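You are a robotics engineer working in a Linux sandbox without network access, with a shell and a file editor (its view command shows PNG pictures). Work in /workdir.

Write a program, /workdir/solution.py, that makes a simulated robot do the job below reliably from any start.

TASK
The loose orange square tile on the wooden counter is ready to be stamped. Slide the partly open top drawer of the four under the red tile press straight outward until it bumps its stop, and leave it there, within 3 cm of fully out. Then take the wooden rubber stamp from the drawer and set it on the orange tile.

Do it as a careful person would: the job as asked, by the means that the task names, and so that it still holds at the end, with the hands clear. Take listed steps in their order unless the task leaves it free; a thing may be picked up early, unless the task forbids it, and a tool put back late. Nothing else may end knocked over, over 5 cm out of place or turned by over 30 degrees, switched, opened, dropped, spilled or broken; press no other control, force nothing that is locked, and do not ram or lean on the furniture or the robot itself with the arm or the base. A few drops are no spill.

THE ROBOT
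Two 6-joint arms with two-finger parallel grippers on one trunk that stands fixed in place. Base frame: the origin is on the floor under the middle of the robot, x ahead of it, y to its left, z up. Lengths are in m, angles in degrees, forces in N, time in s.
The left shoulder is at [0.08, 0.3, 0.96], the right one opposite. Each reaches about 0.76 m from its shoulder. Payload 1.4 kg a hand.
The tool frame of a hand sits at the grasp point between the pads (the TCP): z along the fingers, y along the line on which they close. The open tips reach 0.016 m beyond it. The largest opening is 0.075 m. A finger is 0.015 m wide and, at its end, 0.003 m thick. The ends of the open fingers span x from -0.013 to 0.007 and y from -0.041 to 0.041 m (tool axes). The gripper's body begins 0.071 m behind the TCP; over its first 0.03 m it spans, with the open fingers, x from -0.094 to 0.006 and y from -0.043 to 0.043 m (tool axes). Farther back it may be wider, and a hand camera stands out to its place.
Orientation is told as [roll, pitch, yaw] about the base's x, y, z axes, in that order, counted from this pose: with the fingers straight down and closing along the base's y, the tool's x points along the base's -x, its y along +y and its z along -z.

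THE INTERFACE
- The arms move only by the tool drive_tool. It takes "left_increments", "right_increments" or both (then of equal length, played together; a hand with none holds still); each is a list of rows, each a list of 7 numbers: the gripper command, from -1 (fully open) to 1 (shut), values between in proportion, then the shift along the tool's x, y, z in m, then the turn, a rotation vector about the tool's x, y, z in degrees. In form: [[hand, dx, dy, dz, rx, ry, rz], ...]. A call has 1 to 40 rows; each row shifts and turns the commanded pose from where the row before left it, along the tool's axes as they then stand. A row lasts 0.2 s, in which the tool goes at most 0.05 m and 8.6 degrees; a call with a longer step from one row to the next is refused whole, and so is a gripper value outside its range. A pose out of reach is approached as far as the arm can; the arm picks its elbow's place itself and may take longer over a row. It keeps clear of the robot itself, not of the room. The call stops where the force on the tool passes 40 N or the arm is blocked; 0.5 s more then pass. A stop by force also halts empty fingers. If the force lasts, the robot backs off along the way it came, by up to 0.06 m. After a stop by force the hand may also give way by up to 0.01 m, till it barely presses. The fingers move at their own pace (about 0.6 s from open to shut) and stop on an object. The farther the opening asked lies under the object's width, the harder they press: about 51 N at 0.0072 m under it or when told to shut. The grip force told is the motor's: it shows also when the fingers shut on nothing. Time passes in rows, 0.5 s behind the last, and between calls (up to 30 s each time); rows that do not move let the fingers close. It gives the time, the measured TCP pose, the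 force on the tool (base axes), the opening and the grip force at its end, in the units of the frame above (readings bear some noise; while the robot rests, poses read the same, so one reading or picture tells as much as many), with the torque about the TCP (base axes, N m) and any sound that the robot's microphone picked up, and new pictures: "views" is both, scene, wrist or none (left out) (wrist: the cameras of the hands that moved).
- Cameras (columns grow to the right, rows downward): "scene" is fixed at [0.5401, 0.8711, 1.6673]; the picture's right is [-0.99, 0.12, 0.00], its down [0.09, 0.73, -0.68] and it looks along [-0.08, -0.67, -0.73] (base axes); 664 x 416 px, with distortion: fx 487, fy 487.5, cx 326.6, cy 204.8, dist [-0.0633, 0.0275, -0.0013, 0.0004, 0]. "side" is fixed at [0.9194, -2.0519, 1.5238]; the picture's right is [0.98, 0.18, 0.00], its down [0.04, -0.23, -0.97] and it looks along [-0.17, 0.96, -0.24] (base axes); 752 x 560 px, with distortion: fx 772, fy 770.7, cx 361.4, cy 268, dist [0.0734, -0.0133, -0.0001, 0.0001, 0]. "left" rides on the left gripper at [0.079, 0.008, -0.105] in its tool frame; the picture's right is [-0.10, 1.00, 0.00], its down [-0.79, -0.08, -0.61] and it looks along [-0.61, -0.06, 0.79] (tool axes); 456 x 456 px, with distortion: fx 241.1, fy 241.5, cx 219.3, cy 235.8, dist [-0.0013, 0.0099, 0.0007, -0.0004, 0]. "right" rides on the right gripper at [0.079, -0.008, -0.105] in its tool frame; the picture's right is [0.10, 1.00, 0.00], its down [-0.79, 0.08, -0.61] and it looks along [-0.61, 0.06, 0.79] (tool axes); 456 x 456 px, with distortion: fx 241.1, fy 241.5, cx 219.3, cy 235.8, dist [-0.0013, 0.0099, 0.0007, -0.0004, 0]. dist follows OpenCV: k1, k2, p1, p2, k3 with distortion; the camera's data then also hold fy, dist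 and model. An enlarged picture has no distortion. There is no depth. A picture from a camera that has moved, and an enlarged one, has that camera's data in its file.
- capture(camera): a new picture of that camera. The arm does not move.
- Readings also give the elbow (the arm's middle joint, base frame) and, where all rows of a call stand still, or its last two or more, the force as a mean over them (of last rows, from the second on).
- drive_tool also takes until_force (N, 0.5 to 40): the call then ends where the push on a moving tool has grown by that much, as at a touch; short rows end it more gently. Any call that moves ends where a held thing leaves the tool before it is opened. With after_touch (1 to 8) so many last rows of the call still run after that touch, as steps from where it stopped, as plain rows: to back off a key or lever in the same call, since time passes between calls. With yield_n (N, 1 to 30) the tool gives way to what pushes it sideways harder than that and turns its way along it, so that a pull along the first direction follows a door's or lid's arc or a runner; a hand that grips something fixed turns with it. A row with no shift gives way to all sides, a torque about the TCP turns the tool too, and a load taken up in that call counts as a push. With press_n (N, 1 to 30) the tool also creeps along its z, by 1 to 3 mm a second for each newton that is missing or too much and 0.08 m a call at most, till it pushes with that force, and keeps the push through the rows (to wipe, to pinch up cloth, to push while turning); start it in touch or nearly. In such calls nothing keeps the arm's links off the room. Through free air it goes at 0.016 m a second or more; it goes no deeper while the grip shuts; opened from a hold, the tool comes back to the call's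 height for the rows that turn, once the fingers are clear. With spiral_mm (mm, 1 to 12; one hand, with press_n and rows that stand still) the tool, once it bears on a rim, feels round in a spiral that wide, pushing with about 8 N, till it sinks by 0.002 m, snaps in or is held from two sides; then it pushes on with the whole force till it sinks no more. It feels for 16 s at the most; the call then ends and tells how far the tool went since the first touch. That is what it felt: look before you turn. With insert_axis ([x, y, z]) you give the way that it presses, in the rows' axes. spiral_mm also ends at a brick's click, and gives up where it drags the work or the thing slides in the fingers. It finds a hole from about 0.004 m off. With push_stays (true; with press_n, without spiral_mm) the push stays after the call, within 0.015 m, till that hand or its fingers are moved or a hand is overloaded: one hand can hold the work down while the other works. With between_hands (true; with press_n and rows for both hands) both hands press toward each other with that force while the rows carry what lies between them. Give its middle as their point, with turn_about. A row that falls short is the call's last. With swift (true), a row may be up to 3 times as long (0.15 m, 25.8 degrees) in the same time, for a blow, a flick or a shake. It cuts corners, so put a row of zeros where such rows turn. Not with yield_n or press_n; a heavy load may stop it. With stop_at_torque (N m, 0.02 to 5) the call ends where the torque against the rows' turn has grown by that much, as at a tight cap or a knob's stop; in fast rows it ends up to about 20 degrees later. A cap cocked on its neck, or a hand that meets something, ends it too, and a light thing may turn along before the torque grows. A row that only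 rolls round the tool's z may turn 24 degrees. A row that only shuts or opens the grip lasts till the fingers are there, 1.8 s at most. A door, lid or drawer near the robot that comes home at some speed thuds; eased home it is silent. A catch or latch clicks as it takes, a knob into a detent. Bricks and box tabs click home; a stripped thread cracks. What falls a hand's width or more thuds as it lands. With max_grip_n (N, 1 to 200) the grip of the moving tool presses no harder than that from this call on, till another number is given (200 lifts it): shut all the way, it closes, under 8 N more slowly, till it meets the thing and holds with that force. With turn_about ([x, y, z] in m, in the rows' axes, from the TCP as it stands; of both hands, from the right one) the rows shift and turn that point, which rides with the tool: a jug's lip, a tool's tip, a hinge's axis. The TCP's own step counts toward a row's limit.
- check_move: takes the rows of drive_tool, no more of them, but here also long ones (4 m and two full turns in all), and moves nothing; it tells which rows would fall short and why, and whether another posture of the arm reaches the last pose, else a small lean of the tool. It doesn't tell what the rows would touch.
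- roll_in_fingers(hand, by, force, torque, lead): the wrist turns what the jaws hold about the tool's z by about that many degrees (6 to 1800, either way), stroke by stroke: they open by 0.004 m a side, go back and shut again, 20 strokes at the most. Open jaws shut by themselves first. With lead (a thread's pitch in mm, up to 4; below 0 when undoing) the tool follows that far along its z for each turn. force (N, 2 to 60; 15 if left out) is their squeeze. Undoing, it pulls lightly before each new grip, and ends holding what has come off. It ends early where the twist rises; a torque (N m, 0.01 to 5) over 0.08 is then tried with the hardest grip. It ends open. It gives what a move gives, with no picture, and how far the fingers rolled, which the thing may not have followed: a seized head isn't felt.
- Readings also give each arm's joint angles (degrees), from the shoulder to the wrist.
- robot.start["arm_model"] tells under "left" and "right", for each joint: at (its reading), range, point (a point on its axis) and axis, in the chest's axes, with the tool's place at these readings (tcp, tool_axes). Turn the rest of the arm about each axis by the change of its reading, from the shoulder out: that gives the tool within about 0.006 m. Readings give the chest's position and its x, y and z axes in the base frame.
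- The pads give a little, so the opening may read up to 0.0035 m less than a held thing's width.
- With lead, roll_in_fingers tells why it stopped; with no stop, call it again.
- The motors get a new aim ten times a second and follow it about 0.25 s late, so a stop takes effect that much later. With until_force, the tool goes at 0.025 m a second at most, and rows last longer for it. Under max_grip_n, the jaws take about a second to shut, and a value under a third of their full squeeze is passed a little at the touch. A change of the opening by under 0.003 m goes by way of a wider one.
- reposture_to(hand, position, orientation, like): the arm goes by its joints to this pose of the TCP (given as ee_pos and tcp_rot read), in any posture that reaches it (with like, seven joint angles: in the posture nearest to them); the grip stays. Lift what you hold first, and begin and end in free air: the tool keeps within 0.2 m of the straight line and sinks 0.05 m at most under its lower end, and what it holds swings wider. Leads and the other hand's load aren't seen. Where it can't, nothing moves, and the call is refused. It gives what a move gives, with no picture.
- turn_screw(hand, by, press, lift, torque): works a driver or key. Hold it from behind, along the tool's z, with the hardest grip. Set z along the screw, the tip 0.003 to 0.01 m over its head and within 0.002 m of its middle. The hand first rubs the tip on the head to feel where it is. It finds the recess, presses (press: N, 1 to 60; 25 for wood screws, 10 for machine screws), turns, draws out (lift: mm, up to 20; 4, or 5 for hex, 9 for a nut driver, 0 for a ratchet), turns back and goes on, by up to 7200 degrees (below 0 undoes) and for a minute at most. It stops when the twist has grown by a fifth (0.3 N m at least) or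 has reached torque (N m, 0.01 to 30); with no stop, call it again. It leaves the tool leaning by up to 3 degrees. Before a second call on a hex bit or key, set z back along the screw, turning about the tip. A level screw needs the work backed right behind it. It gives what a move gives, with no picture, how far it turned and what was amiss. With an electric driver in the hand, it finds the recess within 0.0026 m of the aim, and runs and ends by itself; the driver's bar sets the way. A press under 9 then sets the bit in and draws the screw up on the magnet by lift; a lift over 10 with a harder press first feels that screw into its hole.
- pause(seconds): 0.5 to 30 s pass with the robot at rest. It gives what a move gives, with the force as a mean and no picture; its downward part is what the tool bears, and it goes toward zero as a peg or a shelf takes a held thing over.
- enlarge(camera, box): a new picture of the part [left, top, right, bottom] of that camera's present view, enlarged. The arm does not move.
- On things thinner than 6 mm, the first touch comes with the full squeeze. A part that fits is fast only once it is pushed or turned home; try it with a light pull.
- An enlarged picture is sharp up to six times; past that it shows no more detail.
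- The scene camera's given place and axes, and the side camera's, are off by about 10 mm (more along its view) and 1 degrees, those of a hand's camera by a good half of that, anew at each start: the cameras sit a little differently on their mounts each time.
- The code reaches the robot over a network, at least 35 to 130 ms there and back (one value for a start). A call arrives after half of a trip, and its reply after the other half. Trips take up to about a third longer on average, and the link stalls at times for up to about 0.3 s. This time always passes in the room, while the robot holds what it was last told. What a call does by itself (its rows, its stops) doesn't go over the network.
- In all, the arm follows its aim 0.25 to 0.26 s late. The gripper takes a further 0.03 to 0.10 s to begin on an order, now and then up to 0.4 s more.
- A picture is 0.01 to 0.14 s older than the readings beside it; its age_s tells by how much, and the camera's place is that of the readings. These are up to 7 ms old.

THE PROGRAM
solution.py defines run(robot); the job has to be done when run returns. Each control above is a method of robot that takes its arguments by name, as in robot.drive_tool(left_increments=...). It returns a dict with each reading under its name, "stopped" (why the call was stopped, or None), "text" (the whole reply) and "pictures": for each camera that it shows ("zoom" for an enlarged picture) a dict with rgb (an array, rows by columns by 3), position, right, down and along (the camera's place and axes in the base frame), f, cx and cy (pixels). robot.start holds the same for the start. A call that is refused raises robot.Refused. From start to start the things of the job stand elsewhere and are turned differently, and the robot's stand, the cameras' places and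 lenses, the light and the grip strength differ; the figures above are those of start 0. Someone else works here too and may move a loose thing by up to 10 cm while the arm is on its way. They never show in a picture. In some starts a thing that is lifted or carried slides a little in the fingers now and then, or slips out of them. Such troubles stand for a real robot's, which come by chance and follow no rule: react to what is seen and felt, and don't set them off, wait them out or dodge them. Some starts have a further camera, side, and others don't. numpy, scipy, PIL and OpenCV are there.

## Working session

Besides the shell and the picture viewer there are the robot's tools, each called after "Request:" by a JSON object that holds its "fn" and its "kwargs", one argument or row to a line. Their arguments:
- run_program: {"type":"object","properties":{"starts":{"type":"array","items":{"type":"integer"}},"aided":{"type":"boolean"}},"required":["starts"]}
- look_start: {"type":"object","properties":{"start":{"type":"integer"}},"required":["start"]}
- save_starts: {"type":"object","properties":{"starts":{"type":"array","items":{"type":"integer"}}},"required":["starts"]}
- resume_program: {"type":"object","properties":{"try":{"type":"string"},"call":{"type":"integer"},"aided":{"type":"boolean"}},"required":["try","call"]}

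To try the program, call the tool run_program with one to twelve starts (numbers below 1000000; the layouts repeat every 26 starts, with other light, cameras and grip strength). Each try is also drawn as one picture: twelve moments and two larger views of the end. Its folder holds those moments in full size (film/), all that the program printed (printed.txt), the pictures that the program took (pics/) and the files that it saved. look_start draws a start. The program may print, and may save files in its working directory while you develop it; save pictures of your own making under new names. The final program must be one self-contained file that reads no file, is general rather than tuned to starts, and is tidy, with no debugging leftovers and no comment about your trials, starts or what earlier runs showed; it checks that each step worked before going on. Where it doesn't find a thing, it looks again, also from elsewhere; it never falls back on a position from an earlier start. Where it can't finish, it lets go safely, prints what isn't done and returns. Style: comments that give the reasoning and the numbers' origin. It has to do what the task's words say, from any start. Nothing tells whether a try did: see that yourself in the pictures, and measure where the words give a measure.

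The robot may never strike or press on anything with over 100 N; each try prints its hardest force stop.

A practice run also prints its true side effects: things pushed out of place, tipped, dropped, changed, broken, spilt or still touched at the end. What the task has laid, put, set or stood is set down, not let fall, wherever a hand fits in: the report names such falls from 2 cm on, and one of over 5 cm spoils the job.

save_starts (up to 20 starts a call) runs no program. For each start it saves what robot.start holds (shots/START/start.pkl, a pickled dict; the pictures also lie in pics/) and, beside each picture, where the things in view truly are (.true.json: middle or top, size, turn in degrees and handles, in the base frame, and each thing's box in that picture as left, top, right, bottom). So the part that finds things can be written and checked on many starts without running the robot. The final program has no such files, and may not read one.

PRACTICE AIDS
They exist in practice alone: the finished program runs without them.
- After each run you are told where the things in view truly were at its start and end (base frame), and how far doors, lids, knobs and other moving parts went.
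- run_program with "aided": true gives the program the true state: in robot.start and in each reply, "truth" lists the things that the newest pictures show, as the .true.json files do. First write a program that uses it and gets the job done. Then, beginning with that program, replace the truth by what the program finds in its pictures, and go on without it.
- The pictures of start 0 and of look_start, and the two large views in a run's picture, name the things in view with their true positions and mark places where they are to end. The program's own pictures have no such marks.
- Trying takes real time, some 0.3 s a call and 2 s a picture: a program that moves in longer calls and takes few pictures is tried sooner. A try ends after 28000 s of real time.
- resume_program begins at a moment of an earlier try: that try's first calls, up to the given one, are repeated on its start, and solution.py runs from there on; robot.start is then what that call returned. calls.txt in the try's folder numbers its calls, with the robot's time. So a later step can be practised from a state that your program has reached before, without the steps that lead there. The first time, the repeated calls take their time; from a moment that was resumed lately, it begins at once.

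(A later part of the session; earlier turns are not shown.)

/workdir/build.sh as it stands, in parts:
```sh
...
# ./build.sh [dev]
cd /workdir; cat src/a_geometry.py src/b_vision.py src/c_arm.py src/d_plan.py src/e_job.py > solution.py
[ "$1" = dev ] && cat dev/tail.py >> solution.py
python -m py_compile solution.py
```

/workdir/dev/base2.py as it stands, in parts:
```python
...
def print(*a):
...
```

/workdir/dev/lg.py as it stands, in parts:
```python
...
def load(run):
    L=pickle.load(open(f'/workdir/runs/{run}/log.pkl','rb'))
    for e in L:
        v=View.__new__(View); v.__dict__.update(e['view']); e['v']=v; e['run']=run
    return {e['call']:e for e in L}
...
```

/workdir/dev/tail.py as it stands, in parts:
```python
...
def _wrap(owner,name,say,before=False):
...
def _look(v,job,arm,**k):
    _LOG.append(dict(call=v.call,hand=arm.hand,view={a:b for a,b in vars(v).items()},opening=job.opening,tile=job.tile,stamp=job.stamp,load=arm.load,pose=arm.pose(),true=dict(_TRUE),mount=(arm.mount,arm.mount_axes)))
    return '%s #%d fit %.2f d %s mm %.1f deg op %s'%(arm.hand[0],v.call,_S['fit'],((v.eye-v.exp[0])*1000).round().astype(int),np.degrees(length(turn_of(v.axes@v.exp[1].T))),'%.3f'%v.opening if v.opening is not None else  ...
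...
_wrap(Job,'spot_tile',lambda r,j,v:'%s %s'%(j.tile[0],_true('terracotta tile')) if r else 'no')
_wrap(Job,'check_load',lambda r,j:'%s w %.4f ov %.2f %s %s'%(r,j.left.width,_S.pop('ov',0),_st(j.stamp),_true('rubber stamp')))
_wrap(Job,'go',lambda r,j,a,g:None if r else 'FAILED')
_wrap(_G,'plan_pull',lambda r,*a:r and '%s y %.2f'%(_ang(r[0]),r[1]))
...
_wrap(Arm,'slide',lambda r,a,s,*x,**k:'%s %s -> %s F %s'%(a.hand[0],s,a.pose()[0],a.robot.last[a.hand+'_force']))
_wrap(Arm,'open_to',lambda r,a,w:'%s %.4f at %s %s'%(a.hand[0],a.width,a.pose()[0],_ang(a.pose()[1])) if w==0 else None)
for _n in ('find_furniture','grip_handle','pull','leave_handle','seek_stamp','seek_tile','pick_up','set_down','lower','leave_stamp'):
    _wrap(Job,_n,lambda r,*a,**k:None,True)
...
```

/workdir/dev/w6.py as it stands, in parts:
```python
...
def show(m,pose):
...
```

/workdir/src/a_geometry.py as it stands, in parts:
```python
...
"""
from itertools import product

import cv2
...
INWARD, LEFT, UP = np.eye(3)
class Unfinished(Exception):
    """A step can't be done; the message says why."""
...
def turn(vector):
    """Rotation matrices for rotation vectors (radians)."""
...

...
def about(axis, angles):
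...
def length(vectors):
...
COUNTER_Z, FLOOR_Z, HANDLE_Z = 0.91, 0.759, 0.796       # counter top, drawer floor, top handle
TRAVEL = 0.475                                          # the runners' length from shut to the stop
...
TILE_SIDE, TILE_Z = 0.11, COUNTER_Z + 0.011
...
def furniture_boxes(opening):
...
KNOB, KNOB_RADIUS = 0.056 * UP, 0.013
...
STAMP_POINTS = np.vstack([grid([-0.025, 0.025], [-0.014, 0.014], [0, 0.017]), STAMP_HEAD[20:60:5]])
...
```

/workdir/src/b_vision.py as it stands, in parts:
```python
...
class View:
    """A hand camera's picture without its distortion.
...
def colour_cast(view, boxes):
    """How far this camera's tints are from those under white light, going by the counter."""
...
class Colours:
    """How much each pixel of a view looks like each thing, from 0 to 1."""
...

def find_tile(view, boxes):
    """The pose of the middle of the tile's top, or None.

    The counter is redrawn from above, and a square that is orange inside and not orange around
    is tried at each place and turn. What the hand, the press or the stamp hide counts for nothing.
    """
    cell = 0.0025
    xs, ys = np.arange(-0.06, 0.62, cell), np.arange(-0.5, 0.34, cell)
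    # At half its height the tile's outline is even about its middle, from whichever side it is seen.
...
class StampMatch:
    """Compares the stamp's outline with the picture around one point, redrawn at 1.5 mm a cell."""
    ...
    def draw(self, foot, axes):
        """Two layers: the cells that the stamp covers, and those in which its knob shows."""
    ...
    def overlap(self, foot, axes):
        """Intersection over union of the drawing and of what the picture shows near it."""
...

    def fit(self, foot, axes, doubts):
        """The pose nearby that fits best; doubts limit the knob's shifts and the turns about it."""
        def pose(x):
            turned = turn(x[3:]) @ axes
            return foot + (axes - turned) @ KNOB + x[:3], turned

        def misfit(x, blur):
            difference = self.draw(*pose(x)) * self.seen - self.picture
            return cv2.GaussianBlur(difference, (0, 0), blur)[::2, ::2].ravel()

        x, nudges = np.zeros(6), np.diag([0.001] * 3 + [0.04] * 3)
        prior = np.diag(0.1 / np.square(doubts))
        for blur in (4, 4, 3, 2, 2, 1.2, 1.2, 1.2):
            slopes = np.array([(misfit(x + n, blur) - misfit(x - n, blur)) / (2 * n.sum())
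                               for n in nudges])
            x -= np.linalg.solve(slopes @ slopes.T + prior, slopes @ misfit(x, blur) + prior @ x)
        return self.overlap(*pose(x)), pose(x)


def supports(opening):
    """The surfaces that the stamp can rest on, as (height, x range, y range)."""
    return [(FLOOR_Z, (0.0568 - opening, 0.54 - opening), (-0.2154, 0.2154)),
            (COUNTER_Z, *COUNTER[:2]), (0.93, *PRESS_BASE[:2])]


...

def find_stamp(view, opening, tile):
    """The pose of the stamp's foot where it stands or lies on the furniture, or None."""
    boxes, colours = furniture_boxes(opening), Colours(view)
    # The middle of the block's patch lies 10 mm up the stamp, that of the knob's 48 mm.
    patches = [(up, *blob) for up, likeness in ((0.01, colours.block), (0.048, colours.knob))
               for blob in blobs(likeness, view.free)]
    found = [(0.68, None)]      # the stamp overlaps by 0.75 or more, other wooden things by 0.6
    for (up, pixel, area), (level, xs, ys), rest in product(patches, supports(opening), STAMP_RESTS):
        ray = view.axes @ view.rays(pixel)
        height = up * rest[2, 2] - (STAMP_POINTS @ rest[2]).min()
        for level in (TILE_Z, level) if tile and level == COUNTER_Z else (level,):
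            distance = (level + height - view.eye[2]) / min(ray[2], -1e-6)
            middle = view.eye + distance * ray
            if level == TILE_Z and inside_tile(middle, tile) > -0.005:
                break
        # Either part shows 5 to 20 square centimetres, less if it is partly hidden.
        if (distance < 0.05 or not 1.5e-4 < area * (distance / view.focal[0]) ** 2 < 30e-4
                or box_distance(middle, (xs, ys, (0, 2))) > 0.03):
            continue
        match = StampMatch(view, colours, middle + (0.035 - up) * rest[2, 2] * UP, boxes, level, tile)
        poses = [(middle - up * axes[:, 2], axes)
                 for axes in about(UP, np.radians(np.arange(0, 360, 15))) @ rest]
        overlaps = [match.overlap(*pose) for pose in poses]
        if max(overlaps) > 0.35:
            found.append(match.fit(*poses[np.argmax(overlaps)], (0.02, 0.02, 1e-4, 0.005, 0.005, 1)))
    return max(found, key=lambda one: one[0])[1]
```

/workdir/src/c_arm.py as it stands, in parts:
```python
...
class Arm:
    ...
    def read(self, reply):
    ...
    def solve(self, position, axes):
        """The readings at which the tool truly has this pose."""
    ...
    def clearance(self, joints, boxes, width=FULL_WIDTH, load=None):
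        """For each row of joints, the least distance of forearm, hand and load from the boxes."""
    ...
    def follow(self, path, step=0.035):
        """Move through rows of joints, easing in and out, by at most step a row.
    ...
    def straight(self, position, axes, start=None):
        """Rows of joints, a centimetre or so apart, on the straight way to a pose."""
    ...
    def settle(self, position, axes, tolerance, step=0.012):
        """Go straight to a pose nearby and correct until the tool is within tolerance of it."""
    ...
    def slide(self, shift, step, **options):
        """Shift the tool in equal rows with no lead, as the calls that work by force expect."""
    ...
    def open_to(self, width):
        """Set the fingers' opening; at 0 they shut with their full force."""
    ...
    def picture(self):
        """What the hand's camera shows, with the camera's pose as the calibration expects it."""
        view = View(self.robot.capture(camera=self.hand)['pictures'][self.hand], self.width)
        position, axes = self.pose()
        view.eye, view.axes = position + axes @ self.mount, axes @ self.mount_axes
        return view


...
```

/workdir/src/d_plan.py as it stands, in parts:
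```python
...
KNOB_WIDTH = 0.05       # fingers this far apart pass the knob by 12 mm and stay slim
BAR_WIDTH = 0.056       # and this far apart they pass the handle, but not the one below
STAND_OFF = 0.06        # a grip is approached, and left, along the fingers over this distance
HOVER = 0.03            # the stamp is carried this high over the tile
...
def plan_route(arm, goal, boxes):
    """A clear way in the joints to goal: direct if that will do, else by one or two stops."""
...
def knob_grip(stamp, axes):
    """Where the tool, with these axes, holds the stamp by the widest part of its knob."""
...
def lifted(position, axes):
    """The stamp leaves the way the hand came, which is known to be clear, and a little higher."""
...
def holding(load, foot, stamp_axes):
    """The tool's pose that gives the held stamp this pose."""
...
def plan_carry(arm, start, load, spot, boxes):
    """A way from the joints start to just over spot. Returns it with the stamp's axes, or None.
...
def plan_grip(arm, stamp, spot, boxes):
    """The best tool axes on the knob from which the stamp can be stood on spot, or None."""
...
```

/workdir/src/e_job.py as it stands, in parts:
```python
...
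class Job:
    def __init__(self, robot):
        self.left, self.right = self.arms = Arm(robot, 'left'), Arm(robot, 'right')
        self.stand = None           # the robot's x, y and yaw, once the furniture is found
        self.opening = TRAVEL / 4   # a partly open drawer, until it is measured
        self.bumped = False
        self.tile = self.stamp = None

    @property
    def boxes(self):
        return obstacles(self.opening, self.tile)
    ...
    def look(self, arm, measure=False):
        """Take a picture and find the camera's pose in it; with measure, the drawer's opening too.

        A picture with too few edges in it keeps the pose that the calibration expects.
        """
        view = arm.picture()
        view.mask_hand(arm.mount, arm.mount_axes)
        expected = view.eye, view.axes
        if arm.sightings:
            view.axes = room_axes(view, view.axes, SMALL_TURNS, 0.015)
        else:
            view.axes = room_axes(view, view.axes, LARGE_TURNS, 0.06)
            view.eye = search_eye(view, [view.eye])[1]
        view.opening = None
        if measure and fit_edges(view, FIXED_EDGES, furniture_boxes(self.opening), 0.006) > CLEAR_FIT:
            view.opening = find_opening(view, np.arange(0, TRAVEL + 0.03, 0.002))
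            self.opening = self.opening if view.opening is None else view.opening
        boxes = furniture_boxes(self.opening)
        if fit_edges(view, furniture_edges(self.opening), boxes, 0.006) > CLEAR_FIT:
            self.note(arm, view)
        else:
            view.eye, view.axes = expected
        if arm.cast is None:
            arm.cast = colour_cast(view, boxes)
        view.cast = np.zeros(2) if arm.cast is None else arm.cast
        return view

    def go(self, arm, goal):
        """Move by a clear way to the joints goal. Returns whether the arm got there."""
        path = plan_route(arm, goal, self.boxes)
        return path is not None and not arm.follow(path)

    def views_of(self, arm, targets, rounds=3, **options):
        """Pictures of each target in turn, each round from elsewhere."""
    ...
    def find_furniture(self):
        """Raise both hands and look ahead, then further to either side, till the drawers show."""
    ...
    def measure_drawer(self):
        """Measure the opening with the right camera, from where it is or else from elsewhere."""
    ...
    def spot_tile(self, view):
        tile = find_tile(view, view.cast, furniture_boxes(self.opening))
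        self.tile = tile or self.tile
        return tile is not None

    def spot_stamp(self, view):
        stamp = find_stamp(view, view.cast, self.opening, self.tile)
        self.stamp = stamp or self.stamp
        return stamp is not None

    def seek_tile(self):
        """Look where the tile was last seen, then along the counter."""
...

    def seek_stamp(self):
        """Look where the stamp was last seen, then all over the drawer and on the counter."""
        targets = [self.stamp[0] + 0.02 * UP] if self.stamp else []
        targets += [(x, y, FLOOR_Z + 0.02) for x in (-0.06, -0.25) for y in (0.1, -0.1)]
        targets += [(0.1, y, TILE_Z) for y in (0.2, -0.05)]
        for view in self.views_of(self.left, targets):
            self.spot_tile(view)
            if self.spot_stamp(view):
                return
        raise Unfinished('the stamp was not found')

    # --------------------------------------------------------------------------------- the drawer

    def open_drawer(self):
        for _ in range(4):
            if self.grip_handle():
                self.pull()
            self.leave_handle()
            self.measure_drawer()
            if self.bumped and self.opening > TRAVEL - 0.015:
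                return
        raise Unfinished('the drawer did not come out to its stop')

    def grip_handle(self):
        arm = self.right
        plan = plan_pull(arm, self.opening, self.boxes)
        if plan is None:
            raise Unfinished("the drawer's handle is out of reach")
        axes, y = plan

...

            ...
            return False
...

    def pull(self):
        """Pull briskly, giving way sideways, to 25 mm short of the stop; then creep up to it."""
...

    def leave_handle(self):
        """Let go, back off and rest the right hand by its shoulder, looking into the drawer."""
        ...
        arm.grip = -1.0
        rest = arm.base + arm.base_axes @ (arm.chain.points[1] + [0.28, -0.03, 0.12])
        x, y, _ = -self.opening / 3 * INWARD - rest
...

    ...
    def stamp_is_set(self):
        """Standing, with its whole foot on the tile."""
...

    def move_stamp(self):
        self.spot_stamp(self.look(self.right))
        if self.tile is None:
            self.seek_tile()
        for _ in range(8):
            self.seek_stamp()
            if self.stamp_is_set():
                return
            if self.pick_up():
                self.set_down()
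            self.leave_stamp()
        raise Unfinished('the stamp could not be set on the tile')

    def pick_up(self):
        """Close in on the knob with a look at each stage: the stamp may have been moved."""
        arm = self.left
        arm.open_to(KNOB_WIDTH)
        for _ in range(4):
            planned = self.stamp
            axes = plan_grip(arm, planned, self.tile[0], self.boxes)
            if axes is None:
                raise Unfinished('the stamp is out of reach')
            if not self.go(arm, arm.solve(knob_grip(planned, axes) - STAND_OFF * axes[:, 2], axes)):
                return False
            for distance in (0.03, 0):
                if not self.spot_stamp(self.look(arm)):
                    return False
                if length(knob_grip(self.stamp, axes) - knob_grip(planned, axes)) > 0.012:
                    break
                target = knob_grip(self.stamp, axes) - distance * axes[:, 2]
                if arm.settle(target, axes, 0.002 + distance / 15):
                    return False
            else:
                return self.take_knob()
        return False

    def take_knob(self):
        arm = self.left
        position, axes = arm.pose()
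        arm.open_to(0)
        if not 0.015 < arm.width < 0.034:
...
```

View /workdir/dev/v.png

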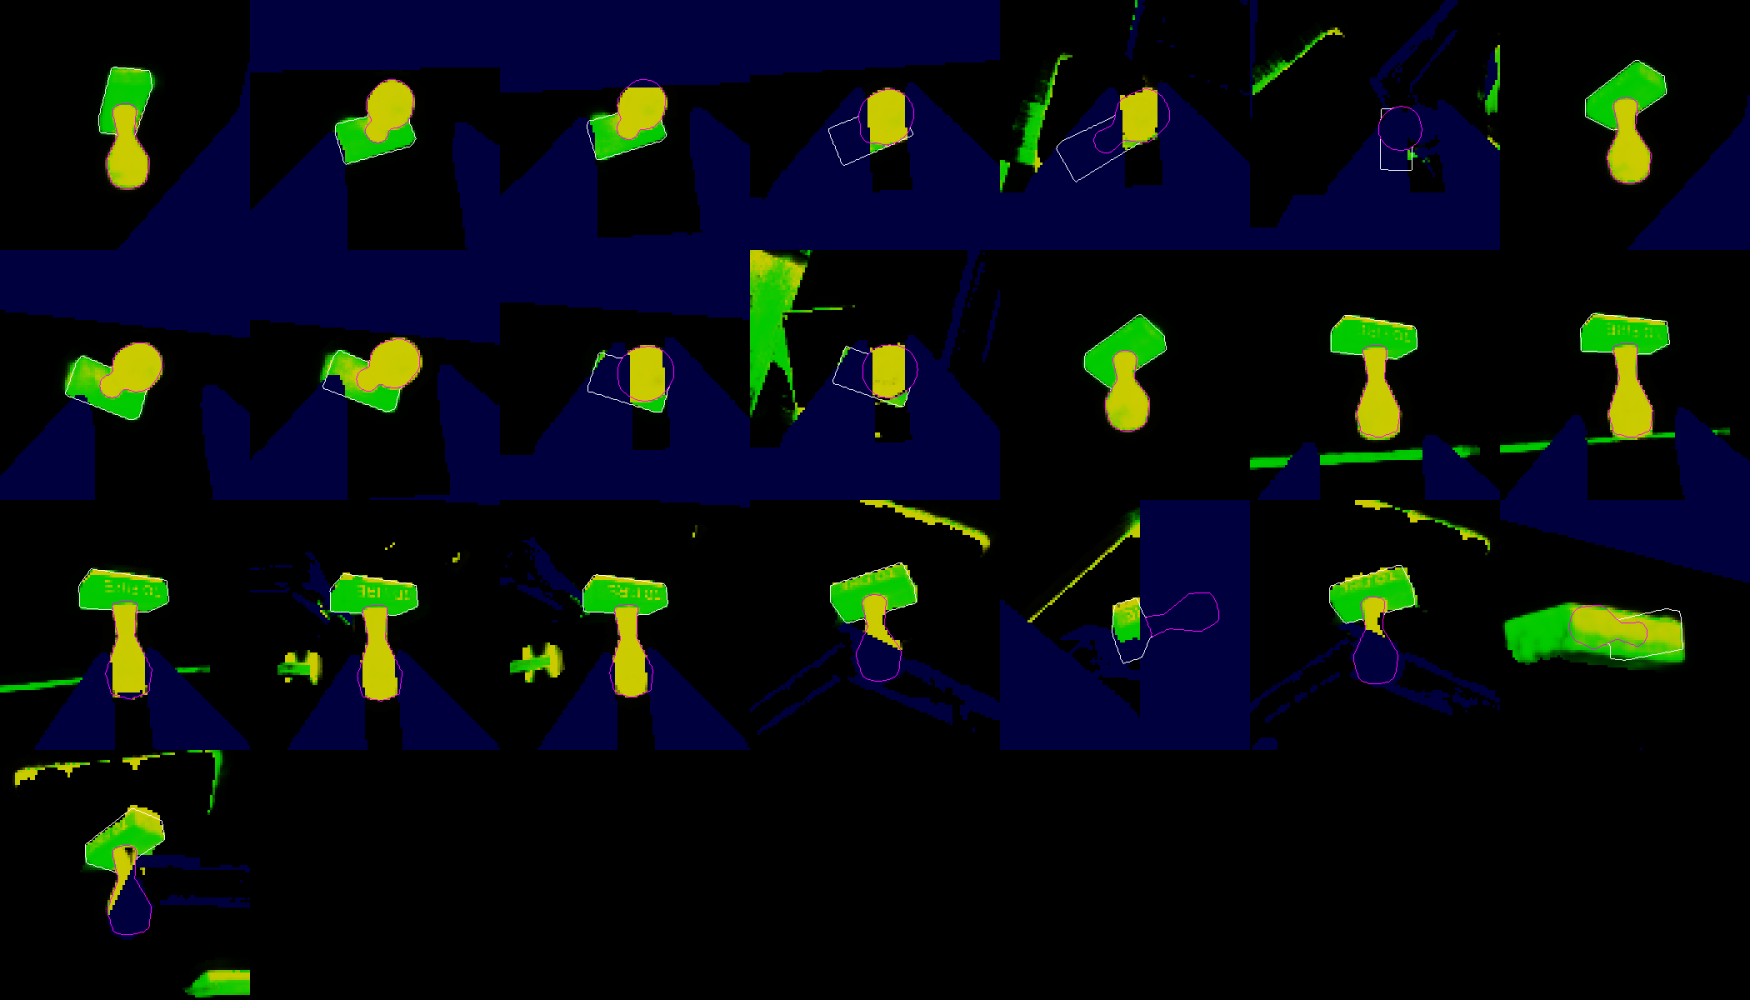

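```bash
cd /workdir && python - <<'EOF'
p='src/b_vision.py'; s=open(p).read()
a=s.index("    def fit(self, foot"); b=s.index("def supports")
s=s[:a]+'''    def fit(self, foot, axes, shifts, turns):
        """The overlap and the pose nearby that fits best.

        shifts and turns (about the knob) are the ways it can move, each as long as it is in doubt.
        """
        def pose(x):
            turned = turn(x[len(shifts):] @ turns) @ axes
            return foot + (axes - turned) @ KNOB + x[:len(shifts)] @ shifts, turned

        def misfit(x, blur):
            difference = self.draw(*pose(x)) * self.seen - self.picture
            return cv2.GaussianBlur(difference, (0, 0), blur)[::2, ::2].ravel()

        nudges = np.diag(np.r_[0.001 / length(shifts), 0.04 / length(turns)])
        x, prior = np.zeros(len(nudges)), 0.1 * np.eye(len(nudges))
        for blur in (4, 4, 3, 2, 2, 1.2, 1.2, 1.2):
            slopes = np.array([(misfit(x + n, blur) - misfit(x - n, blur)) / (2 * n.sum())
                               for n in nudges])
            x -= np.linalg.solve(slopes @ slopes.T + prior, slopes @ misfit(x, blur) + prior @ x)
        return self.overlap(*pose(x)), pose(x)


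'''+s[b:]
s=s.replace("(0.02, 0.02, 1e-4, 0.005, 0.005, 1)))","0.02 * np.eye(2, 3), UP[None]))")
s+='''

def follow_held_stamp(view, stamp, closing, opening, tile):
    """The pose of the held stamp, which may have slid or swung in the fingers from where it was."""
    foot, axes = stamp
    knob = foot + axes @ KNOB
    match = StampMatch(view, Colours(view), (foot + knob) / 2, furniture_boxes(opening),
                       foot[2] - 0.02, tile)
    best = max(match.overlap(foot, axes), 0.72), stamp
    # It swings most easily about the line on which the pads close. A slide along the line of sight
    # hardly shows, and the fingers may hide the block, so only a clearly better fit is believed.
    for swung in about(closing, np.radians([0, -25, 25, -50, 50])) @ axes:
        fit = match.fit(knob - swung @ KNOB, swung, 0.004 * match.axes.T[:2], 0.3 * np.eye(3))
        if fit[0] > best[0] + 0.03:
            best = fit
    return best[1]
'''
open(p,'w').write(s)

p='src/c_arm.py'; s=open(p).read()
s=s.replace('''        view = View(self.robot.capture(camera=self.hand)['pictures'][self.hand], self.width)
''','''        view = View(self.robot.capture(camera=self.hand)['pictures'][self.hand], self.width)
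''')
open(p,'w').write(s)

p='src/e_job.py'; s=open(p).read()
s=s.replace('''        if arm.cast is None:
            arm.cast = colour_cast(view, boxes)
        view.cast = np.zeros(2) if arm.cast is None else arm.cast
        return view
''','''        if arm.cast is None:
            arm.cast = colour_cast(view, boxes)
        if arm.cast is not None:
            view.cast = arm.cast
        return view
''')
s=s.replace('''        path = plan_route(arm, goal, self.boxes)
''','''        boxes = self.boxes
        if self.stamp and not arm.load:
            points = STAMP_POINTS @ self.stamp[1].T + self.stamp[0]
            boxes = np.vstack([boxes, [np.c_[points.min(0), points.max(0)]]])
        path = plan_route(arm, goal, boxes)
''')
s=s.replace("find_tile(view, view.cast, ","find_tile(view, ").replace("find_stamp(view, view.cast, ","find_stamp(view, ")
a=s.index("    def seek_stamp(self):"); b=s.index("    # --------------------------------------------------------------------------------- the drawer")
s=s[:a]+'''    def seek_stamp(self):
        """Look where the stamp was last seen, then all over the drawer and on the counter."""
        targets = [self.stamp[0] + 0.02 * UP] if self.stamp else []
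        targets += [(x, y, FLOOR_Z + 0.02) for x in (-0.06, -0.25) for y in (0.1, -0.1)]
        targets += [(0.1, y, TILE_Z) for y in (0.2, -0.05)]
        for view in self.views_of(self.left, targets):
            tile_seen = self.spot_tile(view)
            if self.spot_stamp(view):
                if self.stamp[0][2] > COUNTER_Z - 0.02 and not tile_seen:
                    self.seek_tile()
                return
        raise Unfinished('the stamp was not found')

'''+s[b:]
a=s.index("    def move_stamp(self):")
s=s[:a]+'''    def move_stamp(self):
        self.spot_stamp(self.look(self.right))
        if self.tile is None:
            self.seek_tile()
        self.seek_stamp()
        for _ in range(8):
            if self.stamp_is_set():
                return
            if self.close_in() and self.take_knob():
                if self.carry():
                    self.stand_on_tile()
                else:
                    self.put_back()
            self.leave_stamp()
            self.seek_stamp()
        if not self.stamp_is_set():
            raise Unfinished('the stamp would not stay on the tile')

    def close_in(self):
        """Bring the pads round the knob, with a look at each stage: the stamp may be moved."""
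        arm = self.left
        arm.open_to(KNOB_WIDTH)
        for _ in range(4):
            planned = self.stamp
            axes = plan_grip(arm, planned, self.tile[0], self.boxes)
            if axes is None:
                raise Unfinished('the stamp is out of reach')
            if not self.go(arm, arm.solve(knob_grip(planned, axes) - STAND_OFF * axes[:, 2], axes)):
                return False
            for distance in (0.03, 0):
                if not self.spot_stamp(self.look(arm)):
                    return False
                if length(knob_grip(self.stamp, axes) - knob_grip(planned, axes)) > 0.012:
                    break
                target = knob_grip(self.stamp, axes) - distance * axes[:, 2]
                if arm.settle(target, axes, 0.002 + distance / 15):
                    return False
            else:
                return True
        return False

    def take_knob(self):
        arm = self.left
        position, axes = arm.pose()
        arm.open_to(0)
        if not 0.015 < arm.width < 0.034:       # the knob is 26 mm thick
            return False
        arm.load = (self.stamp[0] - position) @ axes, axes.T @ self.stamp[1]
        self.trail = [arm.joints]
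        self.haul(arm.straight(*lifted(position, axes)), 0.01)
        return arm.load is not None

    def haul(self, path, step):
        """Move with the stamp, then see how it sits in the fingers. Returns if the tile shows."""
        arm = self.left
        arm.follow(path, step)
        self.trail += list(path[:length(path - arm.joints).argmin() + 1])
        if not self.still_held():
            return False
        view = self.look(arm)
        tile_seen = self.spot_tile(view)
        position, axes = arm.pose()
        self.stamp = follow_held_stamp(view, (position + axes @ arm.load[0], axes @ arm.load[1]),
                                       axes[:, 1], self.opening, self.tile)
        arm.load = (self.stamp[0] - position) @ axes, axes.T @ self.stamp[1]
        return tile_seen

    def still_held(self):
        """If the fingers have shut, the stamp is taken to have fallen on what is beneath them."""
        arm = self.left
        arm.open_to(0)
        if arm.load and arm.width < 0.008:
            x, y, z = arm.pose()[0]
            self.stamp = np.array([x, y, COUNTER_Z if x > 0 and z > COUNTER_Z else FLOOR_Z]), np.eye(3)
            arm.load = None
        return arm.load is not None

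    def carry(self):
        """Bring the stamp upright just over the tile, as a picture from there must show."""
        arm = self.left
        # If the tile has been moved out of sight, it is looked for from higher up and all round.
        lookouts = [(0, 0, 0.05), (-0.07, 0, 0.05), (0, 0.07, 0.05), (0, -0.07, 0.05), (0.07, 0, 0.05)]
        shift = np.zeros(3)
        for attempt in range(10):
            plan = plan_carry(arm, arm.joints, arm.load, self.tile[0] + shift, self.boxes)
            tile_seen = plan and self.haul(plan[0], 0.025)
            if not arm.load:
                return False
            foot, axes = self.stamp
            # It stands up by itself from 30 degrees; the first try aims at much better than that.
            if (tile_seen and length(foot - self.tile[0] - HOVER * UP) < 0.025
                    and axes[2, 2] > np.cos(np.radians(12 + attempt))):
                return True
            if not tile_seen and not lookouts or not plan and not shift.any():
                return False
            shift = np.zeros(3) if tile_seen else np.array(lookouts.pop(0))
        return False

    def stand_on_tile(self):
        arm = self.left
        stamp_axes = turn(np.cross(self.stamp[1][:, 2], UP)) @ self.stamp[1]
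        self.lower(*holding(arm.load, self.tile[0], stamp_axes))

    def put_back(self):
        """Take a stamp that can't be set down as it is held back the way it came."""
        arm = self.left
        if arm.load:
            position, axes = arm.pose(self.trail[0])
            above = np.array([arm.pose(joints)[0][2] > position[2] + 0.01 for joints in self.trail])
            arm.follow(np.array(self.trail)[above][::-1], 0.025)
            self.lower(position, axes)

    def lower(self, position, axes):
        """Bring the hand straight down to about this pose, till the stamp touches."""
        arm = self.left
        arm.settle(position + 0.015 * UP, axes, 0.004, 0.008)
        # Friction can pass for a touch, so only a hand that gets no lower has touched.
        for _ in range(6):
            height = arm.pose()[0][2]
            if arm.width < 0.008 or height < position[2] - 0.02:
                break
            arm.slide(-max(height - position[2] + 0.004, 0.005) * UP, 0.002, until_force=10)
            if arm.pose()[0][2] > height - 0.0015:
                break
        if self.still_held():
            position, axes = arm.pose()
            self.stamp = position + axes @ arm.load[0], axes @ arm.load[1]

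    def leave_stamp(self):
        """Open the left hand and draw it back along the fingers, as far as that is clear."""
        arm = self.left
        arm.load = None
        arm.open_to(KNOB_WIDTH)
        position, axes = arm.pose()
        path = arm.straight(position - STAND_OFF * axes[:, 2], axes)
        gaps = arm.clearance(np.vstack([arm.joints, path]), self.boxes, KNOB_WIDTH)
        clear = np.logical_and.accumulate(gaps[1:] > min(gaps[0] - 0.003, 0.005))
        if clear.any():
            arm.follow(path[clear], 0.012)
        arm.grip = -1.0

    def run(self):
        self.find_furniture()
        self.measure_drawer()
        self.spot_tile(self.look(self.left))
        self.open_drawer()
        self.left_to_do = 'the stamp is not on the tile'
        self.move_stamp()
        self.left_to_do = 'the drawer has come off its stop'
        self.measure_drawer()
        self.open_drawer()

    def let_go(self):
        """Leave nothing in the hands, and the hands clear of what they held."""
        self.put_back()
        if self.left.grip > -1:
            self.leave_stamp()
        if self.right.grip > -1:
            self.release_handle()


def run(robot):
    job = Job(robot)
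    try:
        job.run()
        print('The drawer is out at its stop and the stamp stands on the tile.')
    except (Unfinished, robot.Refused) as trouble:
        print(f'Not done: {job.left_to_do}, because {trouble}.')
        with suppress(robot.Refused):
            job.let_go()
'''
s=s.replace('''        self.tile = self.stamp = None
''','''        self.tile = self.stamp = None
        self.trail = []             # the left arm's joints since it took the stamp
        self.left_to_do = 'the drawer is not out at its stop and the stamp is not on the tile'
''')
a=s.index("    def open_drawer(self):"); b=s.index("    def grip_handle")
s=s[:a]+'''    def drawer_is_out(self):
        """The stop has been felt, and the drawer is seen within half of the 3 cm that are allowed."""
        return self.bumped and self.opening > TRAVEL - 0.015

    def open_drawer(self):
        for _ in range(4):
            if self.drawer_is_out():
                return
            if self.grip_handle():
                self.pull()
            self.release_handle()
            self.rest_right_hand()
            self.measure_drawer()
        if not self.drawer_is_out():
            raise Unfinished('the drawer would not come out')

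'''+s[b:]
a=s.index("    def leave_handle(self):"); b=s.index("        rest = arm.base")
s=s[:a]+'''    def release_handle(self):
        arm = self.right
        arm.open_to(BAR_WIDTH)
        position, axes = arm.pose()
        clear = position - 0.045 * axes[:, 2]
        arm.follow(np.vstack([arm.straight(clear, axes),
                              arm.straight(clear + 0.12 * UP, axes, (clear, axes))]), 0.025)
        arm.grip = -1.0

    def rest_right_hand(self):
        """By its shoulder it is out of the left arm's way and looks into the drawer."""
        arm = self.right
'''+s[b:]
open(p,'w').write(s)
p='src/a_geometry.py'; s=open(p).read()
s=s.replace('from itertools import product\n','from contextlib import suppress\nfrom itertools import product\n')
open(p,'w').write(s)

p='dev/tail.py'; s=open(p).read()
s=s.replace("_wrap(Job,'check_load',lambda r,j:'%s w","_wrap(Job,'haul',lambda r,j,*a:'tile %s w")
s=s.replace("'leave_handle','seek_stamp','seek_tile','pick_up','set_down','lower','leave_stamp')","'release_handle','seek_stamp','seek_tile','close_in','carry','put_back','lower','leave_stamp')")
s=s.replace("_wrap(Job,'go',","_wrap(_G,'plan_carry',lambda r,a,*x:'None' if r is None and a.load else None)\n_wrap(Job,'go',")
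s=s.replace("if w==0 else None)","if w==0 and not a.load else None)")
s=s.replace("_LOG.append(dict(call=v.call,hand=arm.hand,view={a:b for a,b in vars(v).items()}","_LOG.append(dict(call=v.call,hand=arm.hand,view={a:(b.astype(np.uint8) if a=='free' else b) for a,b in vars(v).items()}")
open(p,'w').write(s)
p='dev/lg.py'; s=open(p).read()
s=s.replace("e['v']=v; e['run']=run","v.free=v.free.astype(np.float32); e['v']=v; e['run']=run")
open(p,'w').write(s)
EOF
./build.sh dev; grep -n "def capture\|capture" -r runs/010_start9/calls.txt | head -3; df -h /workdir | tail -1
```

```text
5:5 10.0 s capture
6:6 10.3 s capture
7:7 10.5 s capture
/dev/vda        252G  2.3G   79G   3% /
```

Request:
{"fn": "run_program", "kwargs": {
  "starts": [2,4,15,11,8,25],
  "aided": true
}}

```text
start 2: the program ran to its end; ended at 216 s after 113 calls; force stops 0; side effects: none; picture: runs/011_start2/film.png
truly, at the start (base frame, m): top counter drawer middle [0.784, 0.171, 0.779], slid to 0.1 (shut 0.0, open 0.475); rubber stamp middle [0.936, 0.357, 0.795], turned -31.0 degrees; terracotta tile middle [0.616, 0.206, 0.915], turned 138.0 degrees; press ram middle [0.785, 0.247, 1.048], slid to -0.0 (shut 0.0, open 0.05)
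truly, at the end (base frame, m): top counter drawer middle [0.519, -0.094, 0.779], slid to 0.4749 (shut 0.0, open 0.475); rubber stamp middle [0.62, 0.2, 0.956], turned -33.0 degrees; terracotta tile middle [0.618, 0.206, 0.915], turned 138.0 degrees; press ram middle [0.785, 0.247, 1.048], slid to -0.0 (shut 0.0, open 0.05); round-end wooden modelling tool middle [0.475, 0.089, 0.762], turned 45.0 degrees; pointed wooden modelling tool middle [0.518, 0.047, 0.762], turned 47.0 degrees; pencil middle [0.53, -0.153, 0.763], turned 48.0 degrees; slant-end wooden modelling tool middle [0.56, 0.004, 0.762], turned 49.0 degrees; press lever middle [0.88, 0.236, 1.218], turned to -0.0 degrees (shut 0.0, open 100.0); ruler middle [0.636, -0.175, 0.761], turned 45.0 degrees
truly, parts that move: top counter drawer slides from 0 (shut) to 475 (open) mm: 100 at the start, 100 to 475 on the way, 474.9 at the end; press ram slides from 0 (shut) to 50 (open) mm: -0 at the start, -0 to -0 on the way, -0 at the end; second counter drawer slides from 0 (shut) to 475 (open) mm: 0 at the start, 0 to 0 on the way, 0 at the end; press lever turns from 0 (shut) to 100 (open) degrees: -0 at the start, -0 to -0 on the way, -0 at the end; third counter drawer slides from 0 (shut) to 475 (open) mm: 0 at the start, 0 to 0 on the way, 0 at the end
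The drawer is out at its stop and the stamp stands on the tile.

start 4: the program ran to its end; ended at 104 s after 54 calls; force stops 0; side effects: none; picture: runs/011_start4/film.png
truly, at the start (base frame, m): top counter drawer middle [0.819, 0.207, 0.779], slid to 0.1 (shut 0.0, open 0.475); terracotta tile middle [0.638, 0.324, 0.915], turned 72.0 degrees; small ring mould middle [0.759, 0.331, 0.632], turned 45.0 degrees
truly, at the end (base frame, m): top counter drawer middle [0.554, -0.058, 0.779], slid to 0.475 (shut 0.0, open 0.475); rubber stamp middle [0.644, 0.326, 0.956], turned -42.0 degrees; terracotta tile middle [0.638, 0.324, 0.915], turned 72.0 degrees; press ram middle [0.82, 0.283, 1.048], slid to -0.0 (shut 0.0, open 0.05); round-end wooden modelling tool middle [0.518, 0.132, 0.762], turned 45.0 degrees; pointed wooden modelling tool middle [0.561, 0.09, 0.762], turned 47.0 degrees; press lever middle [0.916, 0.271, 1.218], turned to -0.0 degrees (shut 0.0, open 100.0); slant-end wooden modelling tool middle [0.604, 0.047, 0.762], turned 49.0 degrees; pencil middle [0.565, -0.118, 0.763], turned 48.0 degrees
truly, parts that move: top counter drawer slides from 0 (shut) to 475 (open) mm: 100 at the start, 100 to 475 on the way, 475 at the end; press ram slides from 0 (shut) to 50 (open) mm: -0 at the start, -0 to -0 on the way, -0 at the end; second counter drawer slides from 0 (shut) to 475 (open) mm: 0 at the start, 0 to 0 on the way, 0 at the end; press lever turns from 0 (shut) to 100 (open) degrees: -0 at the start, -0 to -0 on the way, -0 at the end; third counter drawer slides from 0 (shut) to 475 (open) mm: 0 at the start, 0 to 0 on the way, 0 at the end
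The drawer is out at its stop and the stamp stands on the tile.

start 15: the program ran to its end; ended at 185 s after 118 calls; force stops 0; side effects: none; picture: runs/011_start15/film.png
truly, at the start (base frame, m): top counter drawer middle [0.89, 0.207, 0.779], slid to 0.1 (shut 0.0, open 0.475); terracotta tile middle [0.732, 0.367, 0.915], turned 66.0 degrees; round-end wooden modelling tool middle [0.73, 0.273, 0.762], turned 45.0 degrees; pointed wooden modelling tool middle [0.772, 0.231, 0.762], turned 47.0 degrees
truly, at the end (base frame, m): top counter drawer middle [0.625, -0.058, 0.779], slid to 0.475 (shut 0.0, open 0.475); rubber stamp middle [0.741, 0.368, 0.956], turned 34.0 degrees; terracotta tile middle [0.734, 0.367, 0.915], turned 66.0 degrees; press ram middle [0.891, 0.283, 1.048], slid to -0.0 (shut 0.0, open 0.05); press lever middle [0.986, 0.271, 1.218], turned to -0.0 degrees (shut 0.0, open 100.0)
truly, parts that move: top counter drawer slides from 0 (shut) to 475 (open) mm: 100 at the start, 100 to 475 on the way, 475 at the end; press ram slides from 0 (shut) to 50 (open) mm: -0 at the start, -0 to -0 on the way, -0 at the end; second counter drawer slides from 0 (shut) to 475 (open) mm: 0 at the start, 0 to 0 on the way, 0 at the end; third counter drawer slides from 0 (shut) to 475 (open) mm: 0 at the start, 0 to 0 on the way, 0 at the end; press lever turns from 0 (shut) to 100 (open) degrees: -0 at the start, -0 to -0 on the way, -0 at the end
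The drawer is out at its stop and the stamp stands on the tile.

start 11: the program ran to its end; ended at 110 s after 59 calls; force stops 0; side effects: none; picture: runs/011_start11/film.png
truly, at the start (base frame, m): top counter drawer middle [0.784, 0.242, 0.779], slid to 0.1 (shut 0.0, open 0.475); terracotta tile middle [0.665, 0.424, 0.915], turned 158.0 degrees; round-end wooden modelling tool middle [0.678, 0.299, 0.762], turned 45.0 degrees; pointed wooden modelling tool middle [0.721, 0.257, 0.762], turned 47.0 degrees; slant-end wooden modelling tool middle [0.763, 0.214, 0.762], turned 49.0 degrees; press ram middle [0.785, 0.318, 1.048], slid to -0.0 (shut 0.0, open 0.05); pencil middle [0.795, 0.182, 0.763], turned 48.0 degrees
truly, at the end (base frame, m): top counter drawer middle [0.519, -0.023, 0.779], slid to 0.475 (shut 0.0, open 0.475); rubber stamp middle [0.67, 0.429, 0.956], turned 83.0 degrees; terracotta tile middle [0.665, 0.424, 0.915], turned 158.0 degrees; press ram middle [0.785, 0.318, 1.048], slid to -0.0 (shut 0.0, open 0.05); press lever middle [0.88, 0.307, 1.218], turned to -0.0 degrees (shut 0.0, open 100.0); round-end wooden modelling tool middle [0.413, 0.034, 0.762], turned 45.0 degrees; pencil middle [0.53, -0.083, 0.763], turned 48.0 degrees
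truly, parts that move: top counter drawer slides from 0 (shut) to 475 (open) mm: 100 at the start, 100 to 475 on the way, 475 at the end; press ram slides from 0 (shut) to 50 (open) mm: -0 at the start, -0 to -0 on the way, -0 at the end; second counter drawer slides from 0 (shut) to 475 (open) mm: 0 at the start, 0 to 0 on the way, 0 at the end; press lever turns from 0 (shut) to 100 (open) degrees: -0 at the start, -0 to -0 on the way, -0 at the end
The drawer is out at its stop and the stamp stands on the tile.

start 8: the program ran to its end; ended at 125 s after 63 calls; force stops 0; side effects: none; picture: runs/011_start8/film.png
truly, at the start (base frame, m): top counter drawer middle [0.819, 0.207, 0.779], slid to 0.1 (shut 0.0, open 0.475); rubber stamp middle [0.977, 0.357, 0.795], turned 145.0 degrees; terracotta tile middle [0.682, 0.385, 0.915], turned -153.0 degrees; round-end wooden modelling tool middle [0.715, 0.329, 0.762], turned 45.0 degrees; pointed wooden modelling tool middle [0.757, 0.286, 0.762], turned 47.0 degrees; slant-end wooden modelling tool middle [0.8, 0.244, 0.762], turned 49.0 degrees; small ring mould middle [0.759, 0.331, 0.632], turned 45.0 degrees
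truly, at the end (base frame, m): top counter drawer middle [0.554, -0.058, 0.779], slid to 0.4749 (shut 0.0, open 0.475); rubber stamp middle [0.703, 0.395, 0.956], turned 172.0 degrees; terracotta tile middle [0.685, 0.387, 0.915], turned -153.0 degrees; press ram middle [0.82, 0.283, 1.048], slid to -0.0 (shut 0.0, open 0.05); round-end wooden modelling tool middle [0.45, 0.064, 0.762], turned 45.0 degrees; press lever middle [0.916, 0.271, 1.218], turned to -0.0 degrees (shut 0.0, open 100.0); pointed wooden modelling tool middle [0.492, 0.021, 0.762], turned 47.0 degrees; pencil middle [0.565, -0.118, 0.763], turned 48.0 degrees; slant-end wooden modelling tool middle [0.535, -0.021, 0.762], turned 49.0 degrees
truly, parts that move: top counter drawer slides from 0 (shut) to 475 (open) mm: 100 at the start, 100 to 475 on the way, 474.9 at the end; press ram slides from 0 (shut) to 50 (open) mm: -0 at the start, -0 to -0 on the way, -0 at the end; second counter drawer slides from 0 (shut) to 475 (open) mm: 0 at the start, 0 to 0 on the way, 0 at the end; third counter drawer slides from 0 (shut) to 475 (open) mm: 0 at the start, 0 to 0 on the way, 0 at the end; press lever turns from 0 (shut) to 100 (open) degrees: -0 at the start, -0 to -0 on the way, -0 at the end
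The drawer is out at its stop and the stamp stands on the tile.

start 25: the program ran to its end; ended at 94 s after 50 calls; force stops 0; side effects: none; picture: runs/011_start25/film.png
truly, at the start (base frame, m): top counter drawer middle [0.89, 0.207, 0.779], slid to 0.1 (shut 0.0, open 0.475); rubber stamp middle [1.015, 0.305, 0.795], turned 37.0 degrees; terracotta tile middle [0.675, 0.318, 0.915], turned -48.0 degrees
truly, at the end (base frame, m): top counter drawer middle [0.625, -0.058, 0.779], slid to 0.475 (shut 0.0, open 0.475); rubber stamp middle [0.689, 0.324, 0.956], turned 60.0 degrees; terracotta tile middle [0.676, 0.318, 0.915], turned -48.0 degrees; press ram middle [0.891, 0.283, 1.048], slid to -0.0 (shut 0.0, open 0.05); round-end wooden modelling tool middle [0.465, 0.008, 0.762], turned 45.0 degrees; slant-end wooden modelling tool middle [0.55, -0.076, 0.762], turned 49.0 degrees
truly, parts that move: top counter drawer slides from 0 (shut) to 475 (open) mm: 100 at the start, 100 to 475 on the way, 475 at the end; press ram slides from 0 (shut) to 50 (open) mm: -0 at the start, -0 to -0 on the way, -0 at the end; second counter drawer slides from 0 (shut) to 475 (open) mm: 0 at the start, 0 to 0 on the way, 0 at the end; press lever turns from 0 (shut) to 100 (open) degrees: -0 at the start, -0 to -0 on the way, -0 at the end
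The drawer is out at its stop and the stamp stands on the tile.
```

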